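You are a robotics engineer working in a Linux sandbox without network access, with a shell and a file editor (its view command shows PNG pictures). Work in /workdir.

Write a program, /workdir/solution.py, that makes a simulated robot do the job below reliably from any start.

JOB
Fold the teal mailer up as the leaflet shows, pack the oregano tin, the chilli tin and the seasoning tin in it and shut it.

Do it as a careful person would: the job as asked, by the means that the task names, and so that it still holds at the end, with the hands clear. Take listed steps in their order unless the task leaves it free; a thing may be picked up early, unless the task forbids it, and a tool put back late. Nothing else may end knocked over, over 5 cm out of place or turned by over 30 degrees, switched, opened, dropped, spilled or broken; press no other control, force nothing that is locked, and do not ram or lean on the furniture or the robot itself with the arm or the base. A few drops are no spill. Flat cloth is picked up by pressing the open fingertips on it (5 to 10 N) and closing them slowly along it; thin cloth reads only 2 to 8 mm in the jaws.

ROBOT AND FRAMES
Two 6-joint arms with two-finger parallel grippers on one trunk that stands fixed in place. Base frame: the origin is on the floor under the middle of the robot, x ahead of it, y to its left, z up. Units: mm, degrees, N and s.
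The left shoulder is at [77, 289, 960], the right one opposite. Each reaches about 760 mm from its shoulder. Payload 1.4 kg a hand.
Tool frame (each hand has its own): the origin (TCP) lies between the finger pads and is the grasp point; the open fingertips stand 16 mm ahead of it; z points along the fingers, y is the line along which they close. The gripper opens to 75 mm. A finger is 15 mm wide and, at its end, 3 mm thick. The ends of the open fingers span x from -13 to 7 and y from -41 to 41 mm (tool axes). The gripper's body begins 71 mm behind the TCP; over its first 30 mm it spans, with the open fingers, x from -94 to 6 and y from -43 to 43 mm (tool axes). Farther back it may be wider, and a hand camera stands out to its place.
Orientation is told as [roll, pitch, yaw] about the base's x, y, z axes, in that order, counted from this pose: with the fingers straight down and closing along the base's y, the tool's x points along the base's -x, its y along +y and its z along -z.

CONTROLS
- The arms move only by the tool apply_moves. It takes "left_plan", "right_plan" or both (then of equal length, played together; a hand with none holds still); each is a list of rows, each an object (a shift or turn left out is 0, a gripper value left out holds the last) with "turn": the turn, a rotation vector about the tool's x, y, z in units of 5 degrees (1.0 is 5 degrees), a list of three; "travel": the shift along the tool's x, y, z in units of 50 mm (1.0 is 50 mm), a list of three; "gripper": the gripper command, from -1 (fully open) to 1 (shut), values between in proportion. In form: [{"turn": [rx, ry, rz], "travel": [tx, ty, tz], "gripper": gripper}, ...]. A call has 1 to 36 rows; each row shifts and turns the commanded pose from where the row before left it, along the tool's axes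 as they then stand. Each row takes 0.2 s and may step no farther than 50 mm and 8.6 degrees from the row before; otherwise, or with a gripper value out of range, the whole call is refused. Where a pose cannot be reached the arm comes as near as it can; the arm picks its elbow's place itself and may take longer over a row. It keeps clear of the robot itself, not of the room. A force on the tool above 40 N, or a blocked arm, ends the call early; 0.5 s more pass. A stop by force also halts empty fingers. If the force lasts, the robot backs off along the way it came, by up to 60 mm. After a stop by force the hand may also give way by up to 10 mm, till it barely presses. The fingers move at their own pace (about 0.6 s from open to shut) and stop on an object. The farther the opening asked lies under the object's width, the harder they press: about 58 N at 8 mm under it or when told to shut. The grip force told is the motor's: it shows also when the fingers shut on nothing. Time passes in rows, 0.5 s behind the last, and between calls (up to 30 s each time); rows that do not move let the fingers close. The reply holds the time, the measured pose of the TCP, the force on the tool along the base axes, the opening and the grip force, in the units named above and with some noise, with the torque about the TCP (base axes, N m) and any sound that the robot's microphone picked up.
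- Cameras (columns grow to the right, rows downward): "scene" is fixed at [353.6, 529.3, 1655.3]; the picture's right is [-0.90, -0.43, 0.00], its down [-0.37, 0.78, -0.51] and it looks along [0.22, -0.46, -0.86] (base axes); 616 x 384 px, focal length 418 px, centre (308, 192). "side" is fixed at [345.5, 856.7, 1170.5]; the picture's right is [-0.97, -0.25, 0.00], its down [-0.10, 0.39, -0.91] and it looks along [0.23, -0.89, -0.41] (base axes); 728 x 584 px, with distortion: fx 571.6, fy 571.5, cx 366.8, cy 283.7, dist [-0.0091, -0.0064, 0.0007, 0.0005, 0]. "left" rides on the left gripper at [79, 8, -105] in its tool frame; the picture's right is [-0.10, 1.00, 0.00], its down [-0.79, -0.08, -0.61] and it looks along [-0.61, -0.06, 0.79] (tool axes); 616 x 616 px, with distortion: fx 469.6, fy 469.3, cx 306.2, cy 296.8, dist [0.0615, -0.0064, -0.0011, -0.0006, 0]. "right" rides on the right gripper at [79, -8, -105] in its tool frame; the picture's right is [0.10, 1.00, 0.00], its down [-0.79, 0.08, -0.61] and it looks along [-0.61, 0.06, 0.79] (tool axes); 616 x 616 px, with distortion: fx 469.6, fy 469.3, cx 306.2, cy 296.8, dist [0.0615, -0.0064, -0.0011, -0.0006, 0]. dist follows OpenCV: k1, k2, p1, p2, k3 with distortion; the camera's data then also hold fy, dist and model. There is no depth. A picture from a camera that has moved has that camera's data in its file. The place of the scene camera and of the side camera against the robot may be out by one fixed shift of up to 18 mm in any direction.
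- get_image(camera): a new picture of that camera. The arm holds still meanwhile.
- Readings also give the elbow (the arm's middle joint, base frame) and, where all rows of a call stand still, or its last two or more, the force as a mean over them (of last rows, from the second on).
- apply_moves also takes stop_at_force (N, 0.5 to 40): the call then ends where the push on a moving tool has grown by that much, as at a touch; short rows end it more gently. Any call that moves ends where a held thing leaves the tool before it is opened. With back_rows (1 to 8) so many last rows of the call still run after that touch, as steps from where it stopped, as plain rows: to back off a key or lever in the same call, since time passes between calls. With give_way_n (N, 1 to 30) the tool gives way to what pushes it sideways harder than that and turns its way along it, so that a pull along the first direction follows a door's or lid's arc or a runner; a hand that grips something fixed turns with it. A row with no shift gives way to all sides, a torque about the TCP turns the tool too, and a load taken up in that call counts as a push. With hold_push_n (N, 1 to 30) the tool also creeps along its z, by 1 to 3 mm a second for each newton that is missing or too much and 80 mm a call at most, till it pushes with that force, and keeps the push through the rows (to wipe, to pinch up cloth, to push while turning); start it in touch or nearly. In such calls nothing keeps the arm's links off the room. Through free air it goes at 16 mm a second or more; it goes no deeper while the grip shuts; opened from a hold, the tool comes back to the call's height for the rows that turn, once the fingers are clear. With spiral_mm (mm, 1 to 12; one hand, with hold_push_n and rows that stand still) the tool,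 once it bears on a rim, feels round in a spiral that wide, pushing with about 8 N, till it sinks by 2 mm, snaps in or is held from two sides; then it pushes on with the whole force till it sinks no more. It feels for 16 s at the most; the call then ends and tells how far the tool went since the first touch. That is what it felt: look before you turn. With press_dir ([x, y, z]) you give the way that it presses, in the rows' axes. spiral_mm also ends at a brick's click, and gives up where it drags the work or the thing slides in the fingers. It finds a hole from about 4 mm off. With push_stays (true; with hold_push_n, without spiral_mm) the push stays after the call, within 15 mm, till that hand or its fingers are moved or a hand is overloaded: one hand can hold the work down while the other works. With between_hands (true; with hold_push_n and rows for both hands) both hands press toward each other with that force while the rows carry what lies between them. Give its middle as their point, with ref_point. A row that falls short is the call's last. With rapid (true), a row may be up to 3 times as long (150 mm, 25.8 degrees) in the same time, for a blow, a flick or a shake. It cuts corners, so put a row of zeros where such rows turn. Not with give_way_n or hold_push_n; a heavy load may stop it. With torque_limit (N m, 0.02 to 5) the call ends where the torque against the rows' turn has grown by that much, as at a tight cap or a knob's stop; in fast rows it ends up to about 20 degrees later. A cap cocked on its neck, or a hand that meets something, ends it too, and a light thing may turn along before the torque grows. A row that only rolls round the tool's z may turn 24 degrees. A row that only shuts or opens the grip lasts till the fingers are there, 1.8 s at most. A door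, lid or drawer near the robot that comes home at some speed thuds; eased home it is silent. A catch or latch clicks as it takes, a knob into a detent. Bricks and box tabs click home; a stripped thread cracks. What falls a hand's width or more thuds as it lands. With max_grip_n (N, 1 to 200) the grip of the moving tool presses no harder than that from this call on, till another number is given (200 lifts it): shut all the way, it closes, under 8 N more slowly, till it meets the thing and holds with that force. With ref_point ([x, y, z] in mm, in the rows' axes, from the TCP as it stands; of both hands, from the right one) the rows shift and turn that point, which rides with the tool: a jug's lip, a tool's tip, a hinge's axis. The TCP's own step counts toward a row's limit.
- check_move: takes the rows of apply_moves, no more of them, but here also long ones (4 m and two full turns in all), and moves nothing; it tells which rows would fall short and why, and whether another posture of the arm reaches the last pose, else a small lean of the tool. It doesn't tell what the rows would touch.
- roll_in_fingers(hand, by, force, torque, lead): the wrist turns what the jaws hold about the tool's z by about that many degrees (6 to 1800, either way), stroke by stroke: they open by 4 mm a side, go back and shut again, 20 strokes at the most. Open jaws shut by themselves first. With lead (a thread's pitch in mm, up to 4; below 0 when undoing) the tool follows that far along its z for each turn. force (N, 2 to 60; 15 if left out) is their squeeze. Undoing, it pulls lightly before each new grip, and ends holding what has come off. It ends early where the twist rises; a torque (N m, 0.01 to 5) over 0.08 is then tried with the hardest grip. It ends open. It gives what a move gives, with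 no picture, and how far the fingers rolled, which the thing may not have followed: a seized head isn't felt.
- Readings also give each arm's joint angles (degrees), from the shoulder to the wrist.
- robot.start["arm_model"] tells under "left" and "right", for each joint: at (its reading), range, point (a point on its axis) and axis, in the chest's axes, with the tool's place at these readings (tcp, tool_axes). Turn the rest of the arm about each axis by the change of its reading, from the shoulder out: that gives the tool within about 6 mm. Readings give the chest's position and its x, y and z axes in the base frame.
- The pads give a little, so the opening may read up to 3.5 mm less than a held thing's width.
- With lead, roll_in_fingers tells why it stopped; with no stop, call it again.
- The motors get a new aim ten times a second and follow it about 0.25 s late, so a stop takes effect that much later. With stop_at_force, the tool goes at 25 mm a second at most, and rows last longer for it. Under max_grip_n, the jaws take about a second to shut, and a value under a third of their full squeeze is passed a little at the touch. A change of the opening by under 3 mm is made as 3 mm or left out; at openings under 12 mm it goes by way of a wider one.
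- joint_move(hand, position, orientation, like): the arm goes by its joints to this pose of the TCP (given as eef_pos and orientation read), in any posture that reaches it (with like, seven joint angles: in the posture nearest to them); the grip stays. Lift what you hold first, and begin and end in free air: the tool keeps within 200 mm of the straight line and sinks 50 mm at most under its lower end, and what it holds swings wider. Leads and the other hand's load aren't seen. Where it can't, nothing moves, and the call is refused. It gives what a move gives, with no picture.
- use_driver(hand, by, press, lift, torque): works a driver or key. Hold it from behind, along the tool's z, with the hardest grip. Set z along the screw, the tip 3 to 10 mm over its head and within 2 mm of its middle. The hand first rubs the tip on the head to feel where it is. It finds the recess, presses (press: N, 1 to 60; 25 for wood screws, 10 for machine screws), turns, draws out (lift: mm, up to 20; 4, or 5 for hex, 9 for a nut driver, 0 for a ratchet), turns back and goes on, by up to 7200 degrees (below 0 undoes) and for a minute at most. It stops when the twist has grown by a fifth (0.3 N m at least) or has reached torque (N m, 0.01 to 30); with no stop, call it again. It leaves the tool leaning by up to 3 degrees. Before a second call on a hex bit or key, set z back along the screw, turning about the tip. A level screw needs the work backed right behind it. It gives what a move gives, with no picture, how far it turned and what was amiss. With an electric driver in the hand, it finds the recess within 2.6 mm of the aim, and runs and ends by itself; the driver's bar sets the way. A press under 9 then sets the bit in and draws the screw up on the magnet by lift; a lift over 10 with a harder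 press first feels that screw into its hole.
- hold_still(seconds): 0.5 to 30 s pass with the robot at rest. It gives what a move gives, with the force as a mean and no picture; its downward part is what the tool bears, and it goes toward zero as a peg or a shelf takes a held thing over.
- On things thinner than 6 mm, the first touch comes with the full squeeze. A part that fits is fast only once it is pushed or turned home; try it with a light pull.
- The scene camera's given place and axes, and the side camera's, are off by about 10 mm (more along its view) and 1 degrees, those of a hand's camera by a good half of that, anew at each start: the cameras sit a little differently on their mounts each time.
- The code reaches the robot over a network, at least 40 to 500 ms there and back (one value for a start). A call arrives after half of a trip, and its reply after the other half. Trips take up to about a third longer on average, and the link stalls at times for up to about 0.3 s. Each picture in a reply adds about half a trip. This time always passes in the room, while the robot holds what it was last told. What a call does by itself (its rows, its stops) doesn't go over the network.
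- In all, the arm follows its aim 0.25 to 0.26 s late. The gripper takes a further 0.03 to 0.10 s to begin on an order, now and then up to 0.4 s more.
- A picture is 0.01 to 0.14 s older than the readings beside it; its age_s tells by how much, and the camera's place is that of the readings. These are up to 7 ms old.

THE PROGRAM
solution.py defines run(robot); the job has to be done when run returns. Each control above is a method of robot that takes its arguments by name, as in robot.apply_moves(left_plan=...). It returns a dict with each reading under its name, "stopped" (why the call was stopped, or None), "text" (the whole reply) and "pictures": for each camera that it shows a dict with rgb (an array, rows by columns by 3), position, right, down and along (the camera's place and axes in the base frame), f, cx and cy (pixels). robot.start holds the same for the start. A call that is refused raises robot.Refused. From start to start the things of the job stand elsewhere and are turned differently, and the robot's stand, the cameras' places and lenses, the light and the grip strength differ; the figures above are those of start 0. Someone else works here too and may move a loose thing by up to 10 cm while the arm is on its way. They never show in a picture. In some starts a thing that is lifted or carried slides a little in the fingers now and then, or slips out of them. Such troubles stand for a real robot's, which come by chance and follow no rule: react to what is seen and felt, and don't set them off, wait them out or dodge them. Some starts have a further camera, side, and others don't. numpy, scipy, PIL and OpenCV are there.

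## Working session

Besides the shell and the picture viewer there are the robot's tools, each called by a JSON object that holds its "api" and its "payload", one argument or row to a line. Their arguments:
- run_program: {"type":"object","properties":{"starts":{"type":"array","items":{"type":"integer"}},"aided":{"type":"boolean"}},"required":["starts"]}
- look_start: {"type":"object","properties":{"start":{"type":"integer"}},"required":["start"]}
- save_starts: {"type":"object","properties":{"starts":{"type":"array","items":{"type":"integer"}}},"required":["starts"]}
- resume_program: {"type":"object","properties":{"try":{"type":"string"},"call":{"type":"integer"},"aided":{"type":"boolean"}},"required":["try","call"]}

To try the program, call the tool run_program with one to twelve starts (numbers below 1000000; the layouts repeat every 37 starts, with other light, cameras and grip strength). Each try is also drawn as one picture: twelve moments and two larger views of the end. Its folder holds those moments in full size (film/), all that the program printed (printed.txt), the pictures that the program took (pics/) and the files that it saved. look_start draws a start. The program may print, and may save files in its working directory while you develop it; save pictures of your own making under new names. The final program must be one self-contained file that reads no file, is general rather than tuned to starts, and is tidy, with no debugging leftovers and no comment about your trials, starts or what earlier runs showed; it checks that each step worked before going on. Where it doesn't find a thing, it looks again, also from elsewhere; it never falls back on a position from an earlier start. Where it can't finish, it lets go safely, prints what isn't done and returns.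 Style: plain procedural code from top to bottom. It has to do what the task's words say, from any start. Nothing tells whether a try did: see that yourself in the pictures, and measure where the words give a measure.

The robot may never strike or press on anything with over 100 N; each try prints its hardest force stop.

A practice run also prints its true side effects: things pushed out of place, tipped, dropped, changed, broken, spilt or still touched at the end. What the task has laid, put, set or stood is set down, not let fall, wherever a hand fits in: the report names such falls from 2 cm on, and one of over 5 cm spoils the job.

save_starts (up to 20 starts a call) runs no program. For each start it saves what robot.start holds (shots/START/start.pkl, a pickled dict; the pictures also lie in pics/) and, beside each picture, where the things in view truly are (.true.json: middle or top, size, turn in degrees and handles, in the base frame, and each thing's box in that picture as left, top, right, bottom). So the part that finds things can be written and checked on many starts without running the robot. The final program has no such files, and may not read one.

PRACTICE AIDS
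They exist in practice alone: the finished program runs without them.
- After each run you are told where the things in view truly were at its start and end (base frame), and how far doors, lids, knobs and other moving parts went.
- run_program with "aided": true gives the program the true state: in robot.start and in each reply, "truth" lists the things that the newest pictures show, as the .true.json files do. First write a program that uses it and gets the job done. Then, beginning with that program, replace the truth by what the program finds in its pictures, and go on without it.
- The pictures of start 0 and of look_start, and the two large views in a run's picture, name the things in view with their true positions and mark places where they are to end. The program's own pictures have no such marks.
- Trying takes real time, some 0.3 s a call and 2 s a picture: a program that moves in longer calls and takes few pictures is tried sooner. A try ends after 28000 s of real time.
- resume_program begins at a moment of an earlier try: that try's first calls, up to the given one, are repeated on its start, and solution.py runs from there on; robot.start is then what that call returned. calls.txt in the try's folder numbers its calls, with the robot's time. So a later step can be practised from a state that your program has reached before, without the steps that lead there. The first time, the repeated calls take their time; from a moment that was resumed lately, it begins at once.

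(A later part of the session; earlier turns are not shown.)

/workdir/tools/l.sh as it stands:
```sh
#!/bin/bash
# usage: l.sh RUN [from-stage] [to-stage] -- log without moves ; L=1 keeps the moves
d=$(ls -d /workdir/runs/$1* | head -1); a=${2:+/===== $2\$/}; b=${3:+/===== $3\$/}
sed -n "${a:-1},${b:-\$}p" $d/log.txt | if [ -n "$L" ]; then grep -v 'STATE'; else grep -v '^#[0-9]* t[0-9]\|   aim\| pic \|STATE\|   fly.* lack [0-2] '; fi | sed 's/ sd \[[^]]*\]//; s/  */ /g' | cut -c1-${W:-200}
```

```bash
cd /workdir && ls runs | tail -12 && L=1 W=220 tools/l.sh 071_start40 sideL | head -150
```

```text
069_start31
070_start31
071_start40
071_start42
071_start43
071_start45
071_start46
071_start48
071_start51
071_start53
071_start57
071_start86
===== sideL
make_way right 0 [395. 165. -88.] 14.0 way 14.0 [0. 0.] grip_wall
#293 t757 R[567.6 -29.9 184.5] F[-0. -3. -4.] w0.0 g40 | M[367 169 742] y-94 t0 back=88 beL=-10 beR~90 feL=-10 feR=90 front=90 inR=94 lid=-12 outR~90 topR~85 
#294 t760 L[-61.2 -59.3 40.6] F[-0. 1. -2.] w2.5 g56 | M[365 168 742] y-94 t0 back=88 beL=-10 beR~90 feL=-10 feR=90 front=90 inR=94 lid=-12 outR~90 topR~85 
#295 t763 L[-57.5 -39.9 42.5] F[-0. -2. -1.] w2.5 g56 | M[390 168 743] y-89 t1 back=88 beL=-10 beR~90 feL=-10 feR=90 front=90 inR=94 lid=-12 outR~90 topR~85 
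#296 t766 L[-61.5 -59.8 39.4] F[-0. -2. 5.] w2.5 g56 | M[393 168 741] y-88 t0 back=88 beL=-10 beR~90 feL=-10 feR=90 front=90 inR=94 lid=-12 outR~90 topR~85 
#297 t771 R[131.5 -28.4 202. ] F[ 5. -10. -5.] w0.0 g40 | M[393 168 741] y-88 t0 back=88 beL=-10 beR~90 feL=-10 feR~90 front=90 inR~94 lid=-12 outR~90 topR=85 
#299 t775 R[118.7 13.5 204.6] F[ 3. -9. -1.] w0.0 g40 | M[393 168 741] y-88 t0 back=88 beL=-10 beR~90 feL=-10 feR~90 front=90 inR~94 lid~-12 outR~90 topR=85 
#300 look 158/223 m409 [-0.3 -0.6 -0.3] back=86(0.6) lid=-10(1.1) | M[393 168 742] y-88 t0 back=88 beL=-10 beR~90 feL=-10 feR~90 front=90 inR~94 lid~-12 outR~90 topR=85
#301 t780 R[ 95.7 -17.5 101. ] F[ 7. -3. -0.] w40.1 g0 | M[393 168 742] y-88 t0 back~88 beL=-10 beR=90 feL=-10 feR=90 front=90 inR=94 lid~-12 outR=90 topR=85 
#302 t784 R[ 96.1 -17.1 42.5] F[-0. -1. 2.] w8.7 g55 | M[393 168 742] y-88 t0 back=88 beL~-10 beR=90 feL=-10 feR=90 front=90 inR=94 lid~-12 outR=90 topR=86 
#303 t786 L[-61.2 -57.6 39.7] F[0. 1. 2.] w2.5 g57 | M[393 168 741] y-88 t0 back=88 beL~-10 beR=90 feL=-10 feR=90 front=90 inR=94 lid~-12 outR=90 topR=86 
#304 t788 L[-63.8 -61.7 88.8] F[ 0. 1. -2.] w33.4 g0 | M[393 168 741] y-88 t0 back=88 beL~-10 beR=90 feL=-10 feR=90 front=90 inR=94 lid~-12 outR=90 topR=86 
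make_way left 0 [393.8 164.4 -88.7] 13.6 way 14.0 [0. 0.] fold_ear
#305 t793 R[ 95.6 -19.7 39.8] F[-2. 2. 14.] w8.7 g56 | M[393 168 741] y-88 t0 back=88 beL~-10 beR=90 feL=-10 feR=90 front=90 inR=94 lid~-12 outR=90 topR=86 
#306 t798 L[-184.4 -87.6 95.7] F[-2. 4. -1.] w0.0 g43 | M[393 168 741] y-88 t0 back=88 beL~-10 beR=90 feL=-10 feR=90 front=90 inR=94 lid~-12 outR=90 topR=86 
#307 t801 L[-122. -91.3 24.5] F[-4. 6. -3.] w0.0 g44 R[ 99.3 -20.7 39.6] F[ 0. -1. 14.] w8.7 g56 | M[393 168 741] y-88 t0 back~88 beL~-10 beR=90 feL=-10 feR=90 front=90 inR=94 lid~-12 outR=90 topR=86 
#308 t802 L[-130. -66.1 26.8] F[ 1. -2. 0.] w0.0 g43 R[ 98.8 -21.4 39.5] F[-1. 0. 15.] w8.7 g56 | M[393 168 741] y-88 t0 back~88 beL~-10 beR=90 feL=7 feR=90 front=90 inR=94 lid~-12 outR=90 topR=86 
 aim [-134.6 -66.2 24.2] f 0.9 lag -1.7 [-0.5 -1.6 -4.7]
#309 t803 L[-132.8 -56.5 24.1] F[ 1. -3. 2.] w0.0 g43 R[ 98.9 -22.1 39.5] F[ 2. -1. 13.] w8.7 g56 | M[393 168 741] y-88 t0 back~88 beL=-10 beR=90 feL=16 feR=90 front=90 inR=94 lid~-12 outR=90 topR=86 
 aim [-134.7 -53.8 24.6] f 0.7 lag 0.7 [-0.9 1.1 -3.3]
#310 t804 L[-133.8 -43. 22.3] F[-0. -5. 1.] w0.0 g43 R[ 98.4 -22. 39.3] F[ 2. -2. 15.] w8.7 g56 | M[393 168 741] y-88 t0 back~88 beL=-10 beR=90 feL=29 feR=90 front=90 inR=94 lid~-12 outR=90 topR=86 
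 aim [-130.9 -41.9 25.1] f 1.2 lag 0.3 [-0.6 0.7 -2.2]
#311 t806 L[-128.3 -30.9 20.9] F[-2. -0. -2.] w0.0 g43 R[ 98.2 -21.9 39.5] F[ 1. -1. 13.] w8.7 g56 | M[393 168 741] y-88 t0 back~88 beL=-10 beR=90 feL=43 feR=90 front=90 inR=94 lid~-12 outR=90 topR=86 
 aim [-123.6 -31.7 25.4] f 1.6 lag -0.6 [-0.6 -0.3 -0.4]
#312 t807 L[-118.7 -23.8 19.8] F[-0. -3. 1.] w0.0 g43 R[ 98. -21.5 39.7] F[-1. -1. 15.] w8.7 g56 | M[393 168 741] y-88 t0 back~88 beL=-10 beR=90 feL=59 feR=90 front=90 inR=94 lid~-12 outR=90 topR=86 
 aim [-113.6 -24.3 25.7] f 1.8 lag -0.0 [-0.3 0.5 1.9]
#313 t808 L[-106.4 -20.9 19.6] F[-1. -4. 0.] w0.0 g44 R[ 97.6 -21.5 40. ] F[ 1. 1. 16.] w8.7 g56 | M[393 168 742] y-88 t0 back~88 beL=-10 beR=90 feL=77 feR=90 front=90 inR=94 lid~-12 outR=90 topR=86 
 aim [-101.8 -20.3 25.8] f 2.1 lag -1.0 [-1.2 1.8 3.6]
#314 t809 L[-93.7 -23. 20.3] F[ 1. -7. 2.] w0.0 g43 R[ 98.3 -20.7 39.7] F[ 1. -1. 16.] w8.7 g56 | M[393 168 741] y-88 t0 back~88 beL=-10 beR=90 feL=96 feR=90 front=90 inR=94 lid~-12 outR=90 topR=86 
 aim [-89.3 -20.1 25.8] f 2.2 lag -1.6 [-0.6 4.8 2.3]
#315 t810 L[-80.8 -25.9 19.6] F[-3. 5. -2.] w0.0 g43 R[ 98.7 -19.9 39.9] F[ 2. -1. 14.] w8.7 g56 | M[393 168 741] y-88 t0 back~88 beL=-10 beR=90 feL=117 feR=90 front=90 inR=94 lid~-12 outR=90 topR=86 
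 aim [-77.4 -23.8 25.7] f 2.3 lag -3.7 [-1.1 5.2 3.5]
#316 t812 L[-70.6 -33.3 20.9] F[-1. -3. 0.] w0.0 g43 R[ 99.2 -19.4 39.9] F[-0. -2. 14.] w8.7 g56 | M[393 168 741] y-88 t0 back=88 beL=-10 beR=90 feL=138 feR=90 front=90 inR=94 lid~-12 outR=90 topR=86 
 aim [-67.2 -30.9 25.4] f 1.9 lag -5.0 [-0.6 6.1 1.7]
#317 t813 L[-63.9 -39. 21. ] F[-2. 4. 1.] w0.0 g44 R[ 99.5 -19.3 39.8] F[-1. 1. 14.] w8.7 g56 | M[393 168 741] y-88 t0 back=88 beL=-10 beR=90 feL=152 feR=90 front=90 inR=94 lid~-12 outR=90 topR=86 
 aim [-59.7 -40.8 25.1] f 1.4 lag -1.8 [0.3 2.1 0.5]
#319 t822 L[-192.5 -26.3 91.2] F[ 3. -4. -1.] w0.0 g43 R[ 99.8 -20.1 39.7] F[ 1. -2. 15.] w8.7 g55 | M[393 168 741] y-88 t0 back=88 beL~-10 beR=90 feL~152 feR=90 front=90 inR=94 lid~-12 outR=90 topR=86 
#320 t825 L[-140.7 -26.8 194.9] F[-0. 1. -0.] w0.0 g43 | M[393 168 741] y-88 t0 back=88 beL~-10 beR=90 feL=92 feR=90 front=90 inR=94 lid=-12 outR=90 topR=86 
#322 t828 L[-107.7 1.1 203.8] F[-1. 1. 0.] w0.0 g43 | M[393 168 741] y-88 t0 back=88 beL~-10 beR=90 feL~92 feR=90 front=90 inR=94 lid=-12 outR=90 topR=86 
#323 look 161/221 m275 [ 4.2 -0.9 -0.5] back=87(0.9) lid=-10(1.6) front ear L=91(1.0) back ear L=-36(1.9) | M[393 168 741] y-88 t0 back=88 beL~-10 beR=90 feL~92 feR=90 front=90 inR=94 lid=-12 outR=90 topR=86
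make_way left 0 [394.4 163.7 -89.2] 14.0 way 14.0 [0. 0.] fold_ear
#324 t834 R[ 95.7 -18.5 39.7] F[ 2. -1. 15.] w8.7 g56 | M[393 168 741] y-88 t0 back=88 beL~-10 beR=90 feL~92 feR=90 front=90 inR=94 lid=-12 outR=90 topR=87 
#325 t837 L[-182.9 89.8 96.7] F[ 4. -11. 1.] w0.0 g43 | M[393 168 741] y-88 t0 back=88 beL=-10 beR=90 feL~92 feR=90 front=90 inR=94 lid~-12 outR=90 topR=87 
#326 t839 L[-107.5 88.2 21.7] F[-2. 5. -1.] w0.0 g44 R[ 95.1 -19.2 39.6] F[ 1. -3. 14.] w8.7 g56 | M[393 168 741] y-88 t0 back=88 beL=-10 beR=90 feL~92 feR=90 front=90 inR=94 lid~-12 outR=90 topR=87 
#327 t840 L[-125.1 75.8 21.2] F[ 0. 3. -1.] w0.0 g44 R[ 95.4 -17.8 39.9] F[-2. 0. 16.] w8.7 g56 | M[393 168 741] y-88 t0 back~88 beL=-5 beR=90 feL~92 feR=90 front=90 inR=94 lid~-12 outR=90 topR=87 
 aim [-126.2 79.8 23.7] f 1.0 lag -5.7 [0.6 6.3 3.5]
#328 t841 L[-132.8 71. 22.3] F[-0. 5. -1.] w0.0 g43 R[ 94.9 -19. 39.6] F[ 1. -1. 14.] w8.7 g56 | M[393 168 741] y-88 t0 back~88 beR=90 feL~92 feR=90 front=90 inR=94 lid~-12 outR=90 topR=87 
 aim [-131.2 67.9 24.2] f 0.0 lag 1.1 [-1.4 -0.9 -0.1]
#329 t842 L[-135.1 58.4 22.2] F[ 3. -3. 0.] w0.0 g43 R[ 95.3 -19. 39.3] F[ 5. -4. 16.] w8.7 g56 | M[393 168 741] y-88 t0 back~88 beL=12 beR=90 feL~92 feR=90 front=90 inR=94 lid~-12 outR=90 topR=87 
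 aim [-131.8 55.1 24.6] f 0.3 lag 1.1 [-0.3 -1.3 -1. ]
#330 t844 L[-132.3 48.1 22.3] F[ 1. -0. 1.] w0.0 g43 R[ 94.9 -18.7 39.4] F[ 7. -5. 16.] w8.7 g56 | M[393 168 741] y-88 t0 back~88 beL=24 beR=90 feL=92 feR=90 front~90 inR=94 lid~-12 outR=90 topR=87 
 aim [-128. 42.8 25. ] f 0.9 lag 2.7 [ 0.4 -2.9 0.4]
#331 t845 L[-124.3 34.5 23.3] F[-2. 4. -1.] w0.0 g43 R[ 94.5 -18.6 39.9] F[ 1. -2. 16.] w8.7 g56 | M[393 168 741] y-88 t0 back~88 beL=49 beR=90 feL=92 feR=90 front~90 inR=94 lid~-12 outR=90 topR=87 
 aim [-120.1 32.5 25.4] f 1.7 lag -0.1 [-0.2 -0.1 0.9]
#332 t846 L[-112.8 22.6 24.3] F[-3. 3. -2.] w0.0 g44 R[ 93.4 -19.9 40. ] F[ 4. -1. 15.] w8.7 g57 | M[393 168 741] y-88 t0 back~88 beL=74 beR=90 feL=92 feR=90 front~90 inR=94 lid~-12 outR=90 topR=87 
 aim [-109.3 25.6 25.6] f 2.1 lag -3.1 [-2.5 2.3 0.5]
#333 t847 L[-102. 22.6 26.1] F[-3. 3. -1.] w0.0 g43 R[ 92.8 -20.6 40.1] F[-1. 1. 15.] w8.7 g56 | M[393 168 741] y-88 t0 back~88 beL=91 beR=90 feL=92 feR=90 front~90 inR=94 lid~-12 outR=90 topR=87 
 aim [-96.7 22.7 25.7] f 1.9 lag -1.7 [-1.6 -1.5 -0.9]
#334 t848 L[-89.1 25.4 25.5] F[-3. 3. -2.] w0.0 g43 R[ 93.6 -20.5 39.4] F[ 3. -3. 17.] w8.7 g56 | M[393 168 741] y-88 t0 back=88 beL=113 beR=90 feL=92 feR=90 front~90 inR=94 lid~-12 outR=90 topR=87 
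 aim [-83.9 24.4 25.7] f 1.9 lag -1.7 [-1. -2.2 -1. ]
#335 t850 L[-77.4 32.9 26.3] F[-1. 6. -3.] w0.0 g43 R[ 92.9 -20.7 39.6] F[-1. -0. 16.] w8.7 g56 | M[393 168 741] y-88 t0 back=88 beL=137 beR=90 feL=92 feR=90 front~90 inR=94 lid~-12 outR=90 topR=87 
 aim [-72.4 30.3 25.5] f 2.0 lag -4.5 [-2.5 -4. -1.3]
#336 t851 L[-70.5 41.6 25.7] F[-2. 3. 0.] w0.0 g43 R[ 93.7 -20.3 39.5] F[-1. -0. 15.] w8.7 g56 | M[393 168 741] y-88 t0 back=88 beL=156 beR=90 feL=92 feR=90 front=90 inR=94 lid~-12 outR=90 topR=87 
 aim [-63.7 39.8 25.1] f 1.6 lag -2.1 [ 0.1 -2.5 -1.6]
#338 t861 L[-192.9 29.2 90.4] F[-2. 5. -3.] w0.0 g43 R[ 95.3 -19. 39.7] F[ 0. -1. 15.] w8.7 g56 | M[393 168 741] y-88 t0 back~88 beL~156 beR=90 feL~92 feR=90 front=90 inR=94 lid~-12 outR=90 topR=87 
#339 t864 L[-140.4 -25.4 195. ] F[-1. 2. -3.] w0.0 g43 | M[393 168 741] y-88 t0 back=88 beL~156 beR=90 feL=92 feR=90 front=90 inR=94 lid=-12 outR=90 topR=87 
#341 t867 L[-108. 1.1 202.2] F[-1. 1. 0.] w0.0 g43 | M[393 168 741] y-88 t0 back=88 beL~156 beR=90 feL~92 feR=90 front=90 inR=94 lid=-12 outR=90 topR=87 
#342 look 199/225 m238 [-0.5 -1.5 0.2] back=87(0.6) lid=-10(1.0) front ear L=91(0.9) back ear L=93(0.8) | M[393 168 741] y-88 t0 back=88 beL~156 beR=90 feL~92 feR=90 front=90 inR=94 lid=-12 outR=90 topR=87
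make_way left 0 [410. 150. -81.] 14.0 way 14.0 [0. 0.] lift_side
 fly left size 0 lack 0 ends [ 38.4 -10.3] ['park', 'make_way', 'lift_side']
#343 t874 L[-315.1 -86.6 183.3] F[ 2. -2. -2.] w0.0 g43 | M[393 168 741] y-88 t0 back=88 beL=93 beR=90 feL=92 feR=90 front=90 inR=94 lid=-12 outR=90 topR=87 
#344 t876 R[ 92.9 -14.5 44.7] F[ 2. -1. -0.] w8.7 g55 | M[394 170 743] y-89 t1 back=88 beL=93 beR=90 feL=92 feR=90 front=90 inR=94 lid=-12 outR=90 topR=87 
#345 t880 R[104.4 13.4 43.2] F[-0. 0. 0.] w8.7 g56 | M[409 161 742] y-81 t0 back=88 beL=93 beR=90 feL=92 feR=90 front=90 inR=94 lid=-12 outR=90 topR=87 
#346 t882 R[ 89.7 -14.4 41.8] F[-0. -0. 3.] w8.7 g56 | M[411 161 742] y-80 t0 back=88 beL=93 beR=90 feL=92 feR=90 front=90 inR=94 lid=-12 outR=90 topR=87 
#347 t886 L[-123. -19.1 197.9] F[-2. -6. -2.] w0.0 g43 | M[411 161 742] y-80 t0 back=88 beL~93 beR=90 feL~92 feR=90 front=90 inR=94 lid=-12 outR=90 topR=87 
#349 t890 L[-103.5 5.3 246.9] F[-1. -1. -3.] w0.0 g44 | M[410 161 742] y-80 t0 back=88 beL~93 beR=90 feL~92 feR=90 front=90 inR=94 lid=-12 outR=90 topR=87 
#350 look 296/345 m275 [-2.5 0.4 0.1] back=87(0.4) lid=-11(0.6) | M[410 161 742] y-80 t0 back=88 beL~93 beR=90 feL~92 feR=90 front=90 inR=94 lid=-12 outR=90 topR=87
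#351 t897 L[-261.4 -26.8 71. ] F[ 6. -6. 2.] w0.0 g43 | M[410 161 742] y-80 t0 back=88 beL~93 beR=90 feL~92 feR=90 front=90 inR=94 lid=-12 outR=90 topR=87 
#352 t899 R[ 96.3 -18.3 65.6] F[-1. 2. -2.] w8.7 g56 | M[407 157 762] y-81 t2 back=88 beL~93 beR=90 feL~92 feR=90 front=90 inR=94 lid=-12 outR=90 topR=87 
#353 t902 L[-218.4 -27.6 4.5] F[-1. -3. 2.] w0.0 g43 | M[408 156 762] y-81 t2 back=88 beL~93 beR=90 feL~92 feR=90 front=90 inR=94 lid~-12 outR=90 topR=87 
#354 t904 R[ 98.7 -20.2 39.7] F[ 3. -4. 11.] w8.7 g56 | M[408 156 742] y-80 t0 back=88 beL~93 beR=90 feL~92 feR=90 front=90 inL=2 inR=94 lid~-12 outL=5 outR=90 topL=3 topR=87 
#355 t905 L[-215.2 -23. 19.8] F[-3. -1. -2.] w0.0 g42 R[ 96.6 -19.5 39.7] F[ 2. -2. 14.] w8.7 g56 | M[409 157 741] y-81 t0 back=88 beL~93 beR=90 feL~92 feR=90 front=90 inL=6 inR=94 lid~-12 outL=8 outR=90 topL=7 topR=87 
 aim [-209.2 -22. 21.8] f 1.3 lag 2.3 [5.3 1. 1. ]
#356 t906 L[-196.2 -22. 53.7] F[-4. 3. -2.] w0.0 g42 R[ 95.9 -20.1 39.9] F[ 1. -2. 12.] w8.7 g56 | M[409 157 742] y-81 t0 back~88 beL~93 beR=90 feL=92 feR=90 front=90 inL=11 inR=94 lid~-12 outL=20 outR=90 topL=12 topR=87
 aim [-197. -22. 55.4] f 1.9 lag 1.6 [-2. -1.9 3.5]
#357 t908 L[-174.5 -23.8 81.5] F[-3. 4. -1.] w0.0 g43 R[ 94.9 -20.6 39.6] F[ 0. -1. 14.] w8.7 g56 | M[409 157 742] y-81 t0 back~88 beL~93 beR=90 feL=92 feR=90 front=90 inL=8 inR=94 lid~-12 outL=40 outR=90 topL=9 topR=87 
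 aim [-177.3 -22. 80.4] f 2.3 lag -3.6 [-4.9 -1.7 1.1]
#358 t909 L[-151.1 -24.4 99.1] F[-3. 4. -2.] w0.0 g43 R[ 95.1 -20.4 39.7] F[-1. -0. 14.] w8.7 g56 | M[409 157 742] y-81 t0 back~88 beL~93 beR=90 feL=92 feR=90 front=90 inL=7 inR=94 lid~-12 outL=56 outR=90 topL=8 topR=87 
 aim [-152.2 -22. 98. ] f 1.8 lag -2.8 [-3. -0.1 0.7]
#359 t910 L[-123.2 -24.2 108.1] F[-4. 6. -2.] w0.0 g43 R[ 96.4 -19.4 39.5] F[ 2. -3. 14.] w8.7 g56 | M[409 157 741] y-81 t0 back~88 beL~93 beR=90 feL=92 feR=90 front=90 inL=7 inR=94 lid~-12 outL=72 outR=90 topL=8 topR=87
 aim [-123.4 -22. 107.6] f 1.5 lag -0.8 [-0.8 1.3 0.2]
#360 t913 L[-253. -21. 61.3] F[ 5. -6. 2.] w0.0 g44 R[ 96.9 -19.4 39.6] F[ 1. 0. 14.] w8.7 g56 | M[409 157 741] y-81 t0 back=88 beL~93 beR=90 feL~92 feR=90 front=90 inR=94 lid~-12 outL=33 outR=90 topR=87 
#361 t916 L[-122.5 -20.4 194.4] F[-1. -1. -2.] w0.0 g43 | M[409 157 741] y-81 t0 back=88 beL~93 beR=90 feL~92 feR=90 front=90 inR=94 lid=-12 outL~33 outR=90 topR=87 
#363 t921 L[-103.7 5. 246.1] F[1. 3. 2.] w0.0 g43 | M[409 157 741] y-81 t0 back=88 beL~93 beR=90 feL~92 feR=90 front=90 inR=94 lid=-12 outL~33 outR=90 topR=87 
#364 look 316/373 m279 [ 1.5 -0.4 -0.2] back=87(0.4) lid=-11(0.6) outer L=30(0.8) top L=4(4.1) inner L=4(4.2) front ear L=91(0.7) | M[409 157 741] y-81 t0 back=88 beL~93 beR=90 feL~92 feR=90 front=90 inR=94 lid=-12 outL~
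make_way left 0 [410.2 151.7 -81.3] 14.0 way 14.0 [0. 0.] roll_side
#365 t926 R[ 95.4 -18.6 39.6] F[-0. -1. 13.] w8.7 g56 | M[409 157 741] y-81 t0 back=88 beL~93 beR=90 feL~92 feR=90 front=90 inR=94 lid=-12 outL~33 outR=90 topR=87 
#366 t931 L[-254.2 -23.1 72.6] F[-4. 5. -1.] w0.0 g43 | M[409 157 741] y-81 t0 back=88 beL~93 beR=90 feL~92 feR=90 front=90 inR=94 lid=-12 outL~33 outR=90 topR=87 
#367 t933 L[-200.7 -24.5 38.1] F[-5. 4. -2.] w0.0 g43 R[ 95.6 -18.5 39.6] F[-1. -0. 13.] w8.7 g56 | M[409 157 741] y-81 t0 back~88 beL~93 beR=90 feL=92 feR=90 front=90 inR=94 lid~-12 outL=33 outR=90 topR=87 
#368 t934 L[-194.4 -25.2 57.1] F[ 0. -1. 0.] w0.0 g43 R[ 94.2 -19.4 39.9] F[-2. 0. 12.] w8.7 g56 | M[409 157 741] y-81 t0 back~88 beL~93 beR=90 feL=92 feR=90 front=90 inR=94 lid~-12 outL=33 outR=90 topR=87 
 aim [-197. -22. 55.4] f 1.5 lag -4.3 [-4.5 1. -2. ]
#369 t936 L[-176.9 -23. 81.5] F[-4. 7. -2.] w0.0 g43 R[ 94.7 -19.1 39.7] F[-2. 2. 16.] w8.7 g56 | M[409 157 742] y-81 t0 back~88 beL~93 beR=90 feL=92 feR=90 front=90 inR=94 lid~-12 outL=46 outR=90 topL=2 topR=87 
 aim [-177.3 -22. 80.4] f 0.9 lag -2.8 [-2. -0.1 -2. ]
#370 t937 L[-163.7 -23. 87.3] F[-2. 3. 0.] w30.0 g0 R[ 95.5 -18.5 39.8] F[ 1. -3. 15.] w8.7 g56 | M[409 157 741] y-81 t0 back~88 beL=93 beR=90 feL=92 feR=90 front=90 inL=2 inR=94 lid~-12 outL=60 outR=90 topL=3 topR=87 
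 aim [-152.2 -22. 98. ] f 0.5 lag 0.5 [ 0.7 0.9 -1.3]
#371 t938 L[-145.9 -23. 84.8] F[-3. 4. -1.] w59.9 g0 R[ 94.6 -18.9 39.4] F[ 3. -4. 15.] w8.7 g56 | M[409 157 741] y-81 t0 back~88 beL=93 beR=90 feL=92 feR=90 front=90 inL=4 inR=94 lid~-12 outL=74 outR=90 topL=5 topR=87 
 aim [-123.4 -22. 107.6] f 0.8 lag -0.4 [-0.5 0.2 -0.5]
#372 t939 L[-116.6 -22.5 84.4] F[-2. -1. 2.] w59.9 g0 R[ 94.7 -18.7 39.5] F[ 0. -3. 14.] w8.7 g56 | M[409 157 741] y-81 t0 back~88 beL=93 beR=90 feL=92 feR=90 front~90 inL=4 inR=94 lid~-12 outL=90 outR=90 topL=5 topR=87 
 aim [-92.9 -22. 108.3] f 0.9 lag -0.8 [0. 0.5 1.6]
#373 t940 L[-94.6 -21.8 79.2] F[-4. -1. 1.] w47.7 g0 R[ 95.5 -18.7 39.7] F[ 4. -4. 14.] w8.7 g56 | M[409 157 742] y-81 t0 back~88 beL=93 beR=90 feL=92 feR=90 front~90 inL=13 inR=94 lid~-12 outL=90 outR=90 topL=28 topR=87
 aim [-66.5 -22. 100.1] f 1.0 lag 1.7 [8.1 0. 4.6]
#374 t942 L[-84.5 -21.9 69. ] F[-3. -5. 1.] w56.6 g0 R[ 95.3 -18.5 39.8] F[ 1. -2. 14.] w8.7 g56 | M[409 157 741] y-81 t0 back~88 beL=93 beR=90 feL=92 feR=90 front=90 inL=13 inR=94 lid~-12 outL=90 outR=90 topL=54 topR=87
 aim [-54.9 -22. 87. ] f 1.7 lag -1.0 [3.4 0.6 2.3]
#375 t943 L[-77.9 -21.2 63.4] F[-1. 7. -0.] w56.6 g0 R[ 95.2 -18.6 39.8] F[ 1. -2. 14.] w8.7 g56 | M[409 157 741] y-81 t0 back~88 beL=93 beR=90 feL=92 feR=90 front=90 inL=12 inR=94 lid~-12 outL=90 outR=90 topL=71 topR=87
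 aim [-50.8 -22. 73.2] f 2.1 lag 1.4 [-1. 0.2 -1.9]
#376 t944 L[-76.9 -21.2 54.2] F[-2. 5. 0.] w53.6 g0 R[ 95.2 -18.6 39.8] F[ 3. -3. 14.] w8.7 g57 | M[409 157 741] y-81 t0 back~88 beL=93 beR=90 feL=92 feR=90 front=90 inL=10 inR=94 lid~-12 outL=90 outR=90 topL=88 topR=87 
 aim [-50.9 -22. 59.8] f 2.5 lag 1.5 [-1.9 0.4 -2.1]
#377 t945 L[-77.5 -21.5 45.6] F[0. 1. 3.] w48.6 g0 R[ 95.1 -18.8 39.8] F[ 1. -2. 15.] w8.7 g56 | M[409 157 741] y-81 t0 back~88 beL=93 beR=90 feL=92 feR=90 front=90 inL=14 inR=94 lid~-12 outL=90 outR=90 topL=99 topR=87 
 aim [-54.8 -22. 47. ] f 2.7 lag 2.4 [-3.2 -0.2 -3.3]
#378 t946 L[-79.7 -21.5 41.1] F[-0. 3. 3.] w41.6 g0 R[ 95.1 -18.8 39.9] F[ 2. -3. 12.] w8.7 g56 | M[409 157 741] y-81 t0 back~88 beL=92 beR=90 feL=92 feR=90 front=90 inL=25 inR=94 lid~-12 outL=90 outR=90 topL=100 topR=87
 aim [-61.5 -22. 36.6] f 2.6 lag 5.8 [-4.3 -0.3 -7. ]
#379 t948 L[-84.1 -21.2 33.4] F[-1. -1. 4.] w32.7 g0 R[ 94.2 -19.1 39.5] F[ 3. -3. 14.] w8.7 g56 | M[409 157 741] y-81 t0 back~88 beL=92 beR=90 feL=92 feR=90 front=90 inL=44 inR=94 lid~-12 outL=90 outR=90 topL=99 topR=87
 aim [-70.2 -22. 28.9] f 2.7 lag 4.9 [-5.1 -1.6 -6.5]
#380 t949 L[-90. -20.4 29.9] F[1. 1. 4.] w22.6 g2 R[ 93.8 -19.2 39.6] F[ 2. -1. 15.] w8.7 g56 | M[409 157 741] y-81 t0 back~88 beL=92 beR=90 feL=91 feR=90 front=90 inL=60 inR=94 lid~-12 outL=90 outR=90 topL=99 topR=87 
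 aim [-79.7 -22. 24. ] f 2.6 lag 5.1 [-4.4 -2.9 -7.3]
#381 t951 L[-82.4 -23.3 6.4] F[-0. 1. 1.] w37.6 g1 R[ 95.5 -18.2 39.6] F[-2. 0. 13.] w8.7 g56 | M[409 157 741] y-81 t0 back~88 beL=90 beR=90 feL=90 feR=90 front=90 inL=57 inR=94 lid~-12 outL=89 outR=90 topL=98 topR=87 
#382 t953 L[-89.5 -22.5 6.6] F[-0. 1. -2.] w22.8 g6 R[ 95.8 -18.1 39.6] F[-0. -1. 14.] w8.7 g56 | M[409 156 742] y-81 t0 back~88 beL=90 beR=90 feL=90 feR=90 front=90 inL=87 inR=93 lid~-12 outL=90 outR=90 topL=80 topR=87 
#383 t955 L[-94.7 -21.8 6.6] F[-0. -1. -0.] w11.4 g4 R[ 95.3 -15.6 43.1] F[1. 0. 0.] w8.7 g56 | M[410 156 742] y-81 t0 back~88 beL=90 beR=90 feL=90 feR=90 front=90 inL=109 inR=93 lid~-12 outL=90 outR=90 topL=69 topR=87 s
#384 t956 L[-95.2 -21.6 6.6] F[0. 2. 1.] w8.4 g55 R[ 96.5 -18.3 39.1] F[ 4. -4. 13.] w8.7 g56 | M[410 156 741] y-81 t0 back~88 beL=90 beR=90 feL=90 feR=90 front=90 inL=108 inR=93 lid~-12 outL=90 outR=90 topL=72 topR=87 
#385 t959 L[-96.3 -23.9 27.1] F[ 2. 4. -4.] w17.5 g0 | M[410 156 741] y-81 t0 back~88 beL=90 beR=90 feL=90 feR=90 front=90 inL=101 inR=93 lid~-12 outL=90 outR=90 topL=79 topR=87 
#386 t962 L[-94.8 -23.2 27.6] F[0. 1. 0.] w8.9 g23 R[ 95.9 -18.3 39.3] F[ 1. -1. 13.] w8.7 g56 | M[410 156 741] y-81 t0 back~88 beL=90 beR=90 feL=90 feR=90 front=90 inL=100 inR=93 lid~-12 outL=90 outR=90 topL=81 topR=87 
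#387 t965 L[-97. -29.2 19. ] F[-1. -2. 34.] w9.1 g24 R[ 95.8 -18.1 39.1] F[ 2. -1. 14.] w8.7 g57 | M[410 156 741] y-81 t0 back~88 beL=90 beR=90 feL=90 feR=90 front=90 inL=98 inR=93 lid~-12 outL=90 outR=90 topL=82 topR=87
#388 t966 L[-100.3 -38.7 4.7] F[-1. -0. 0.] w34.0 g0 | M[414 158 743] y-81 t1 back~88 beL=90 beR=90 feL=90 feR=90 front=90 inL=97 inR=93 lid~-12 outL=90 outR=90 topL=82 topR=87 stopped in row 2 (left hand): the force on 
#389 t968 L[-97.3 -27.2 77.9] F[-1. 0. -5.] w34.0 g0 R[ 93.5 -13.8 43.7] F[-0. 0. -1.] w8.7 g56 | M[413 158 743] y-81 t1 back~88 beL=90 beR=90 feL=90 feR=90 front=90 inL=97 inR=93 lid~-12 outL=90 outR=90 topL=82 topR=87 
#390 t970 L[-94.5 -13.2 87.5] F[-1. -6. -2.] w0.0 g44 | M[413 158 743] y-81 t1 back~88 beL=90 beR=90 feL=90 feR=90 front~90 inL=97 inR=93 lid~-12 outL=90 outR=90 topL=82 topR=87 
#391 t975 L[-93.5 -13.1 82.5] F[-1. 0. -2.] w0.0 g43 R[ 93.9 -15.6 42.8] F[ 1. 0. -0.] w8.7 g56 | M[411 157 742] y-81 t0 back~88 beL=90 beR=90 feL=90 feR=90 front~90 inL=86 inR=93 lid~-12 outL=90 outR=90 topL=95 topR=87 
OK sideL #391 411s wait 1435 cpu 88
===== pack
 fly left size 0 lack 0 ends [ 24.5 -10.3] ['park', 'pack', 'run']
#392 t978 L[-340.6 -57.5 179.3] F[ 1. 1. -2.] w0.0 g43 | M[411 157 742] y-81 t0 back=89 beL~90 beR=90 feL=90 feR=90 front=90 inL=86 inR=93 lid=-12 outL~90 outR=90 topL~95 topR=87 
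make_way right 0 [425. 60. -81.] 14.0 way 14.0 [0. 0.] pack
 fly left size 0 lack 0 ends [-10.3 -10.3] ['park', 'make_way', 'pack']
#393 t980 L[-340.6 -57.5 179.1] F[-0. -1. -1.] w0.0 g43 | M[411 157 742] y-81 t0 back=89 beL~90 beR=90 feL=90 feR=90 front=90 inL=86 inR=93 lid=-12 outL~90 outR=90 topL~95 topR=87 
#394 t983 R[ 73.8 13.2 100.6] F[ 5. -5. -1.] w8.7 g56 | M[442 185 811] y-81 t10 back=89 beL~90 beR=90 feL=90 feR=90 front=90 inL=86 inR=93 lid=-12 outL~90 outR=90 topL~95 topR=87 
#395 t987 R[163.4 15.7 92.5] F[-2. 2. 0.] w8.7 g56 | M[458 98 803] y-81 t10 back=89 beL~90 beR=90 feL~90 feR=90 front=90 inL=86 inR=93 lid=-12 outL~90 outR=90 topL~95 topR=87 
#396 t989 R[73.3 7.3 78.6] F[ 0. -2. -0.] w8.7 g56 | M[449 94 787] y-80 t8 back=89 beL~90 beR=90 feL~90 feR=90 front=90 inL=86 inR=93 lid=-12 outL~90 outR=90 topL~95 topR=87 
#397 t993 L[-151.9 -30.9 212.9] F[-1. 4. 2.] w0.0 g43 | M[449 93 787] y-80 t8 back=89 beL~90 beR=90 feL~90 feR=90 front=90 inL~86 inR=93 lid=-12 outL~90 outR=90 topL=94 topR=87 
#399 t998 L[-111.3 12. 218.1] F[-1. -1. -1.] w0.0 g43 | M[449 93 787] y-80 t8 back=89 beL~90 beR=90 feL~90 feR=90 front=90 inL~86 inR=93 lid=-12 outL~90 outR=90 topL=94 topR=87 
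#400 look 57/310 m889 [-1.8 1.9 -0.1] front=92(1.7) back=84(1.7) lid=-8(2.1) tuck=-2(3.0) front ear R=90(3.0) back ear R=90(3.0) outer R=90(3.0) top R=80(3.0) inner R=100(3.0) wing R=-0(2.6) front ear L=90(3.0) back ear 
```

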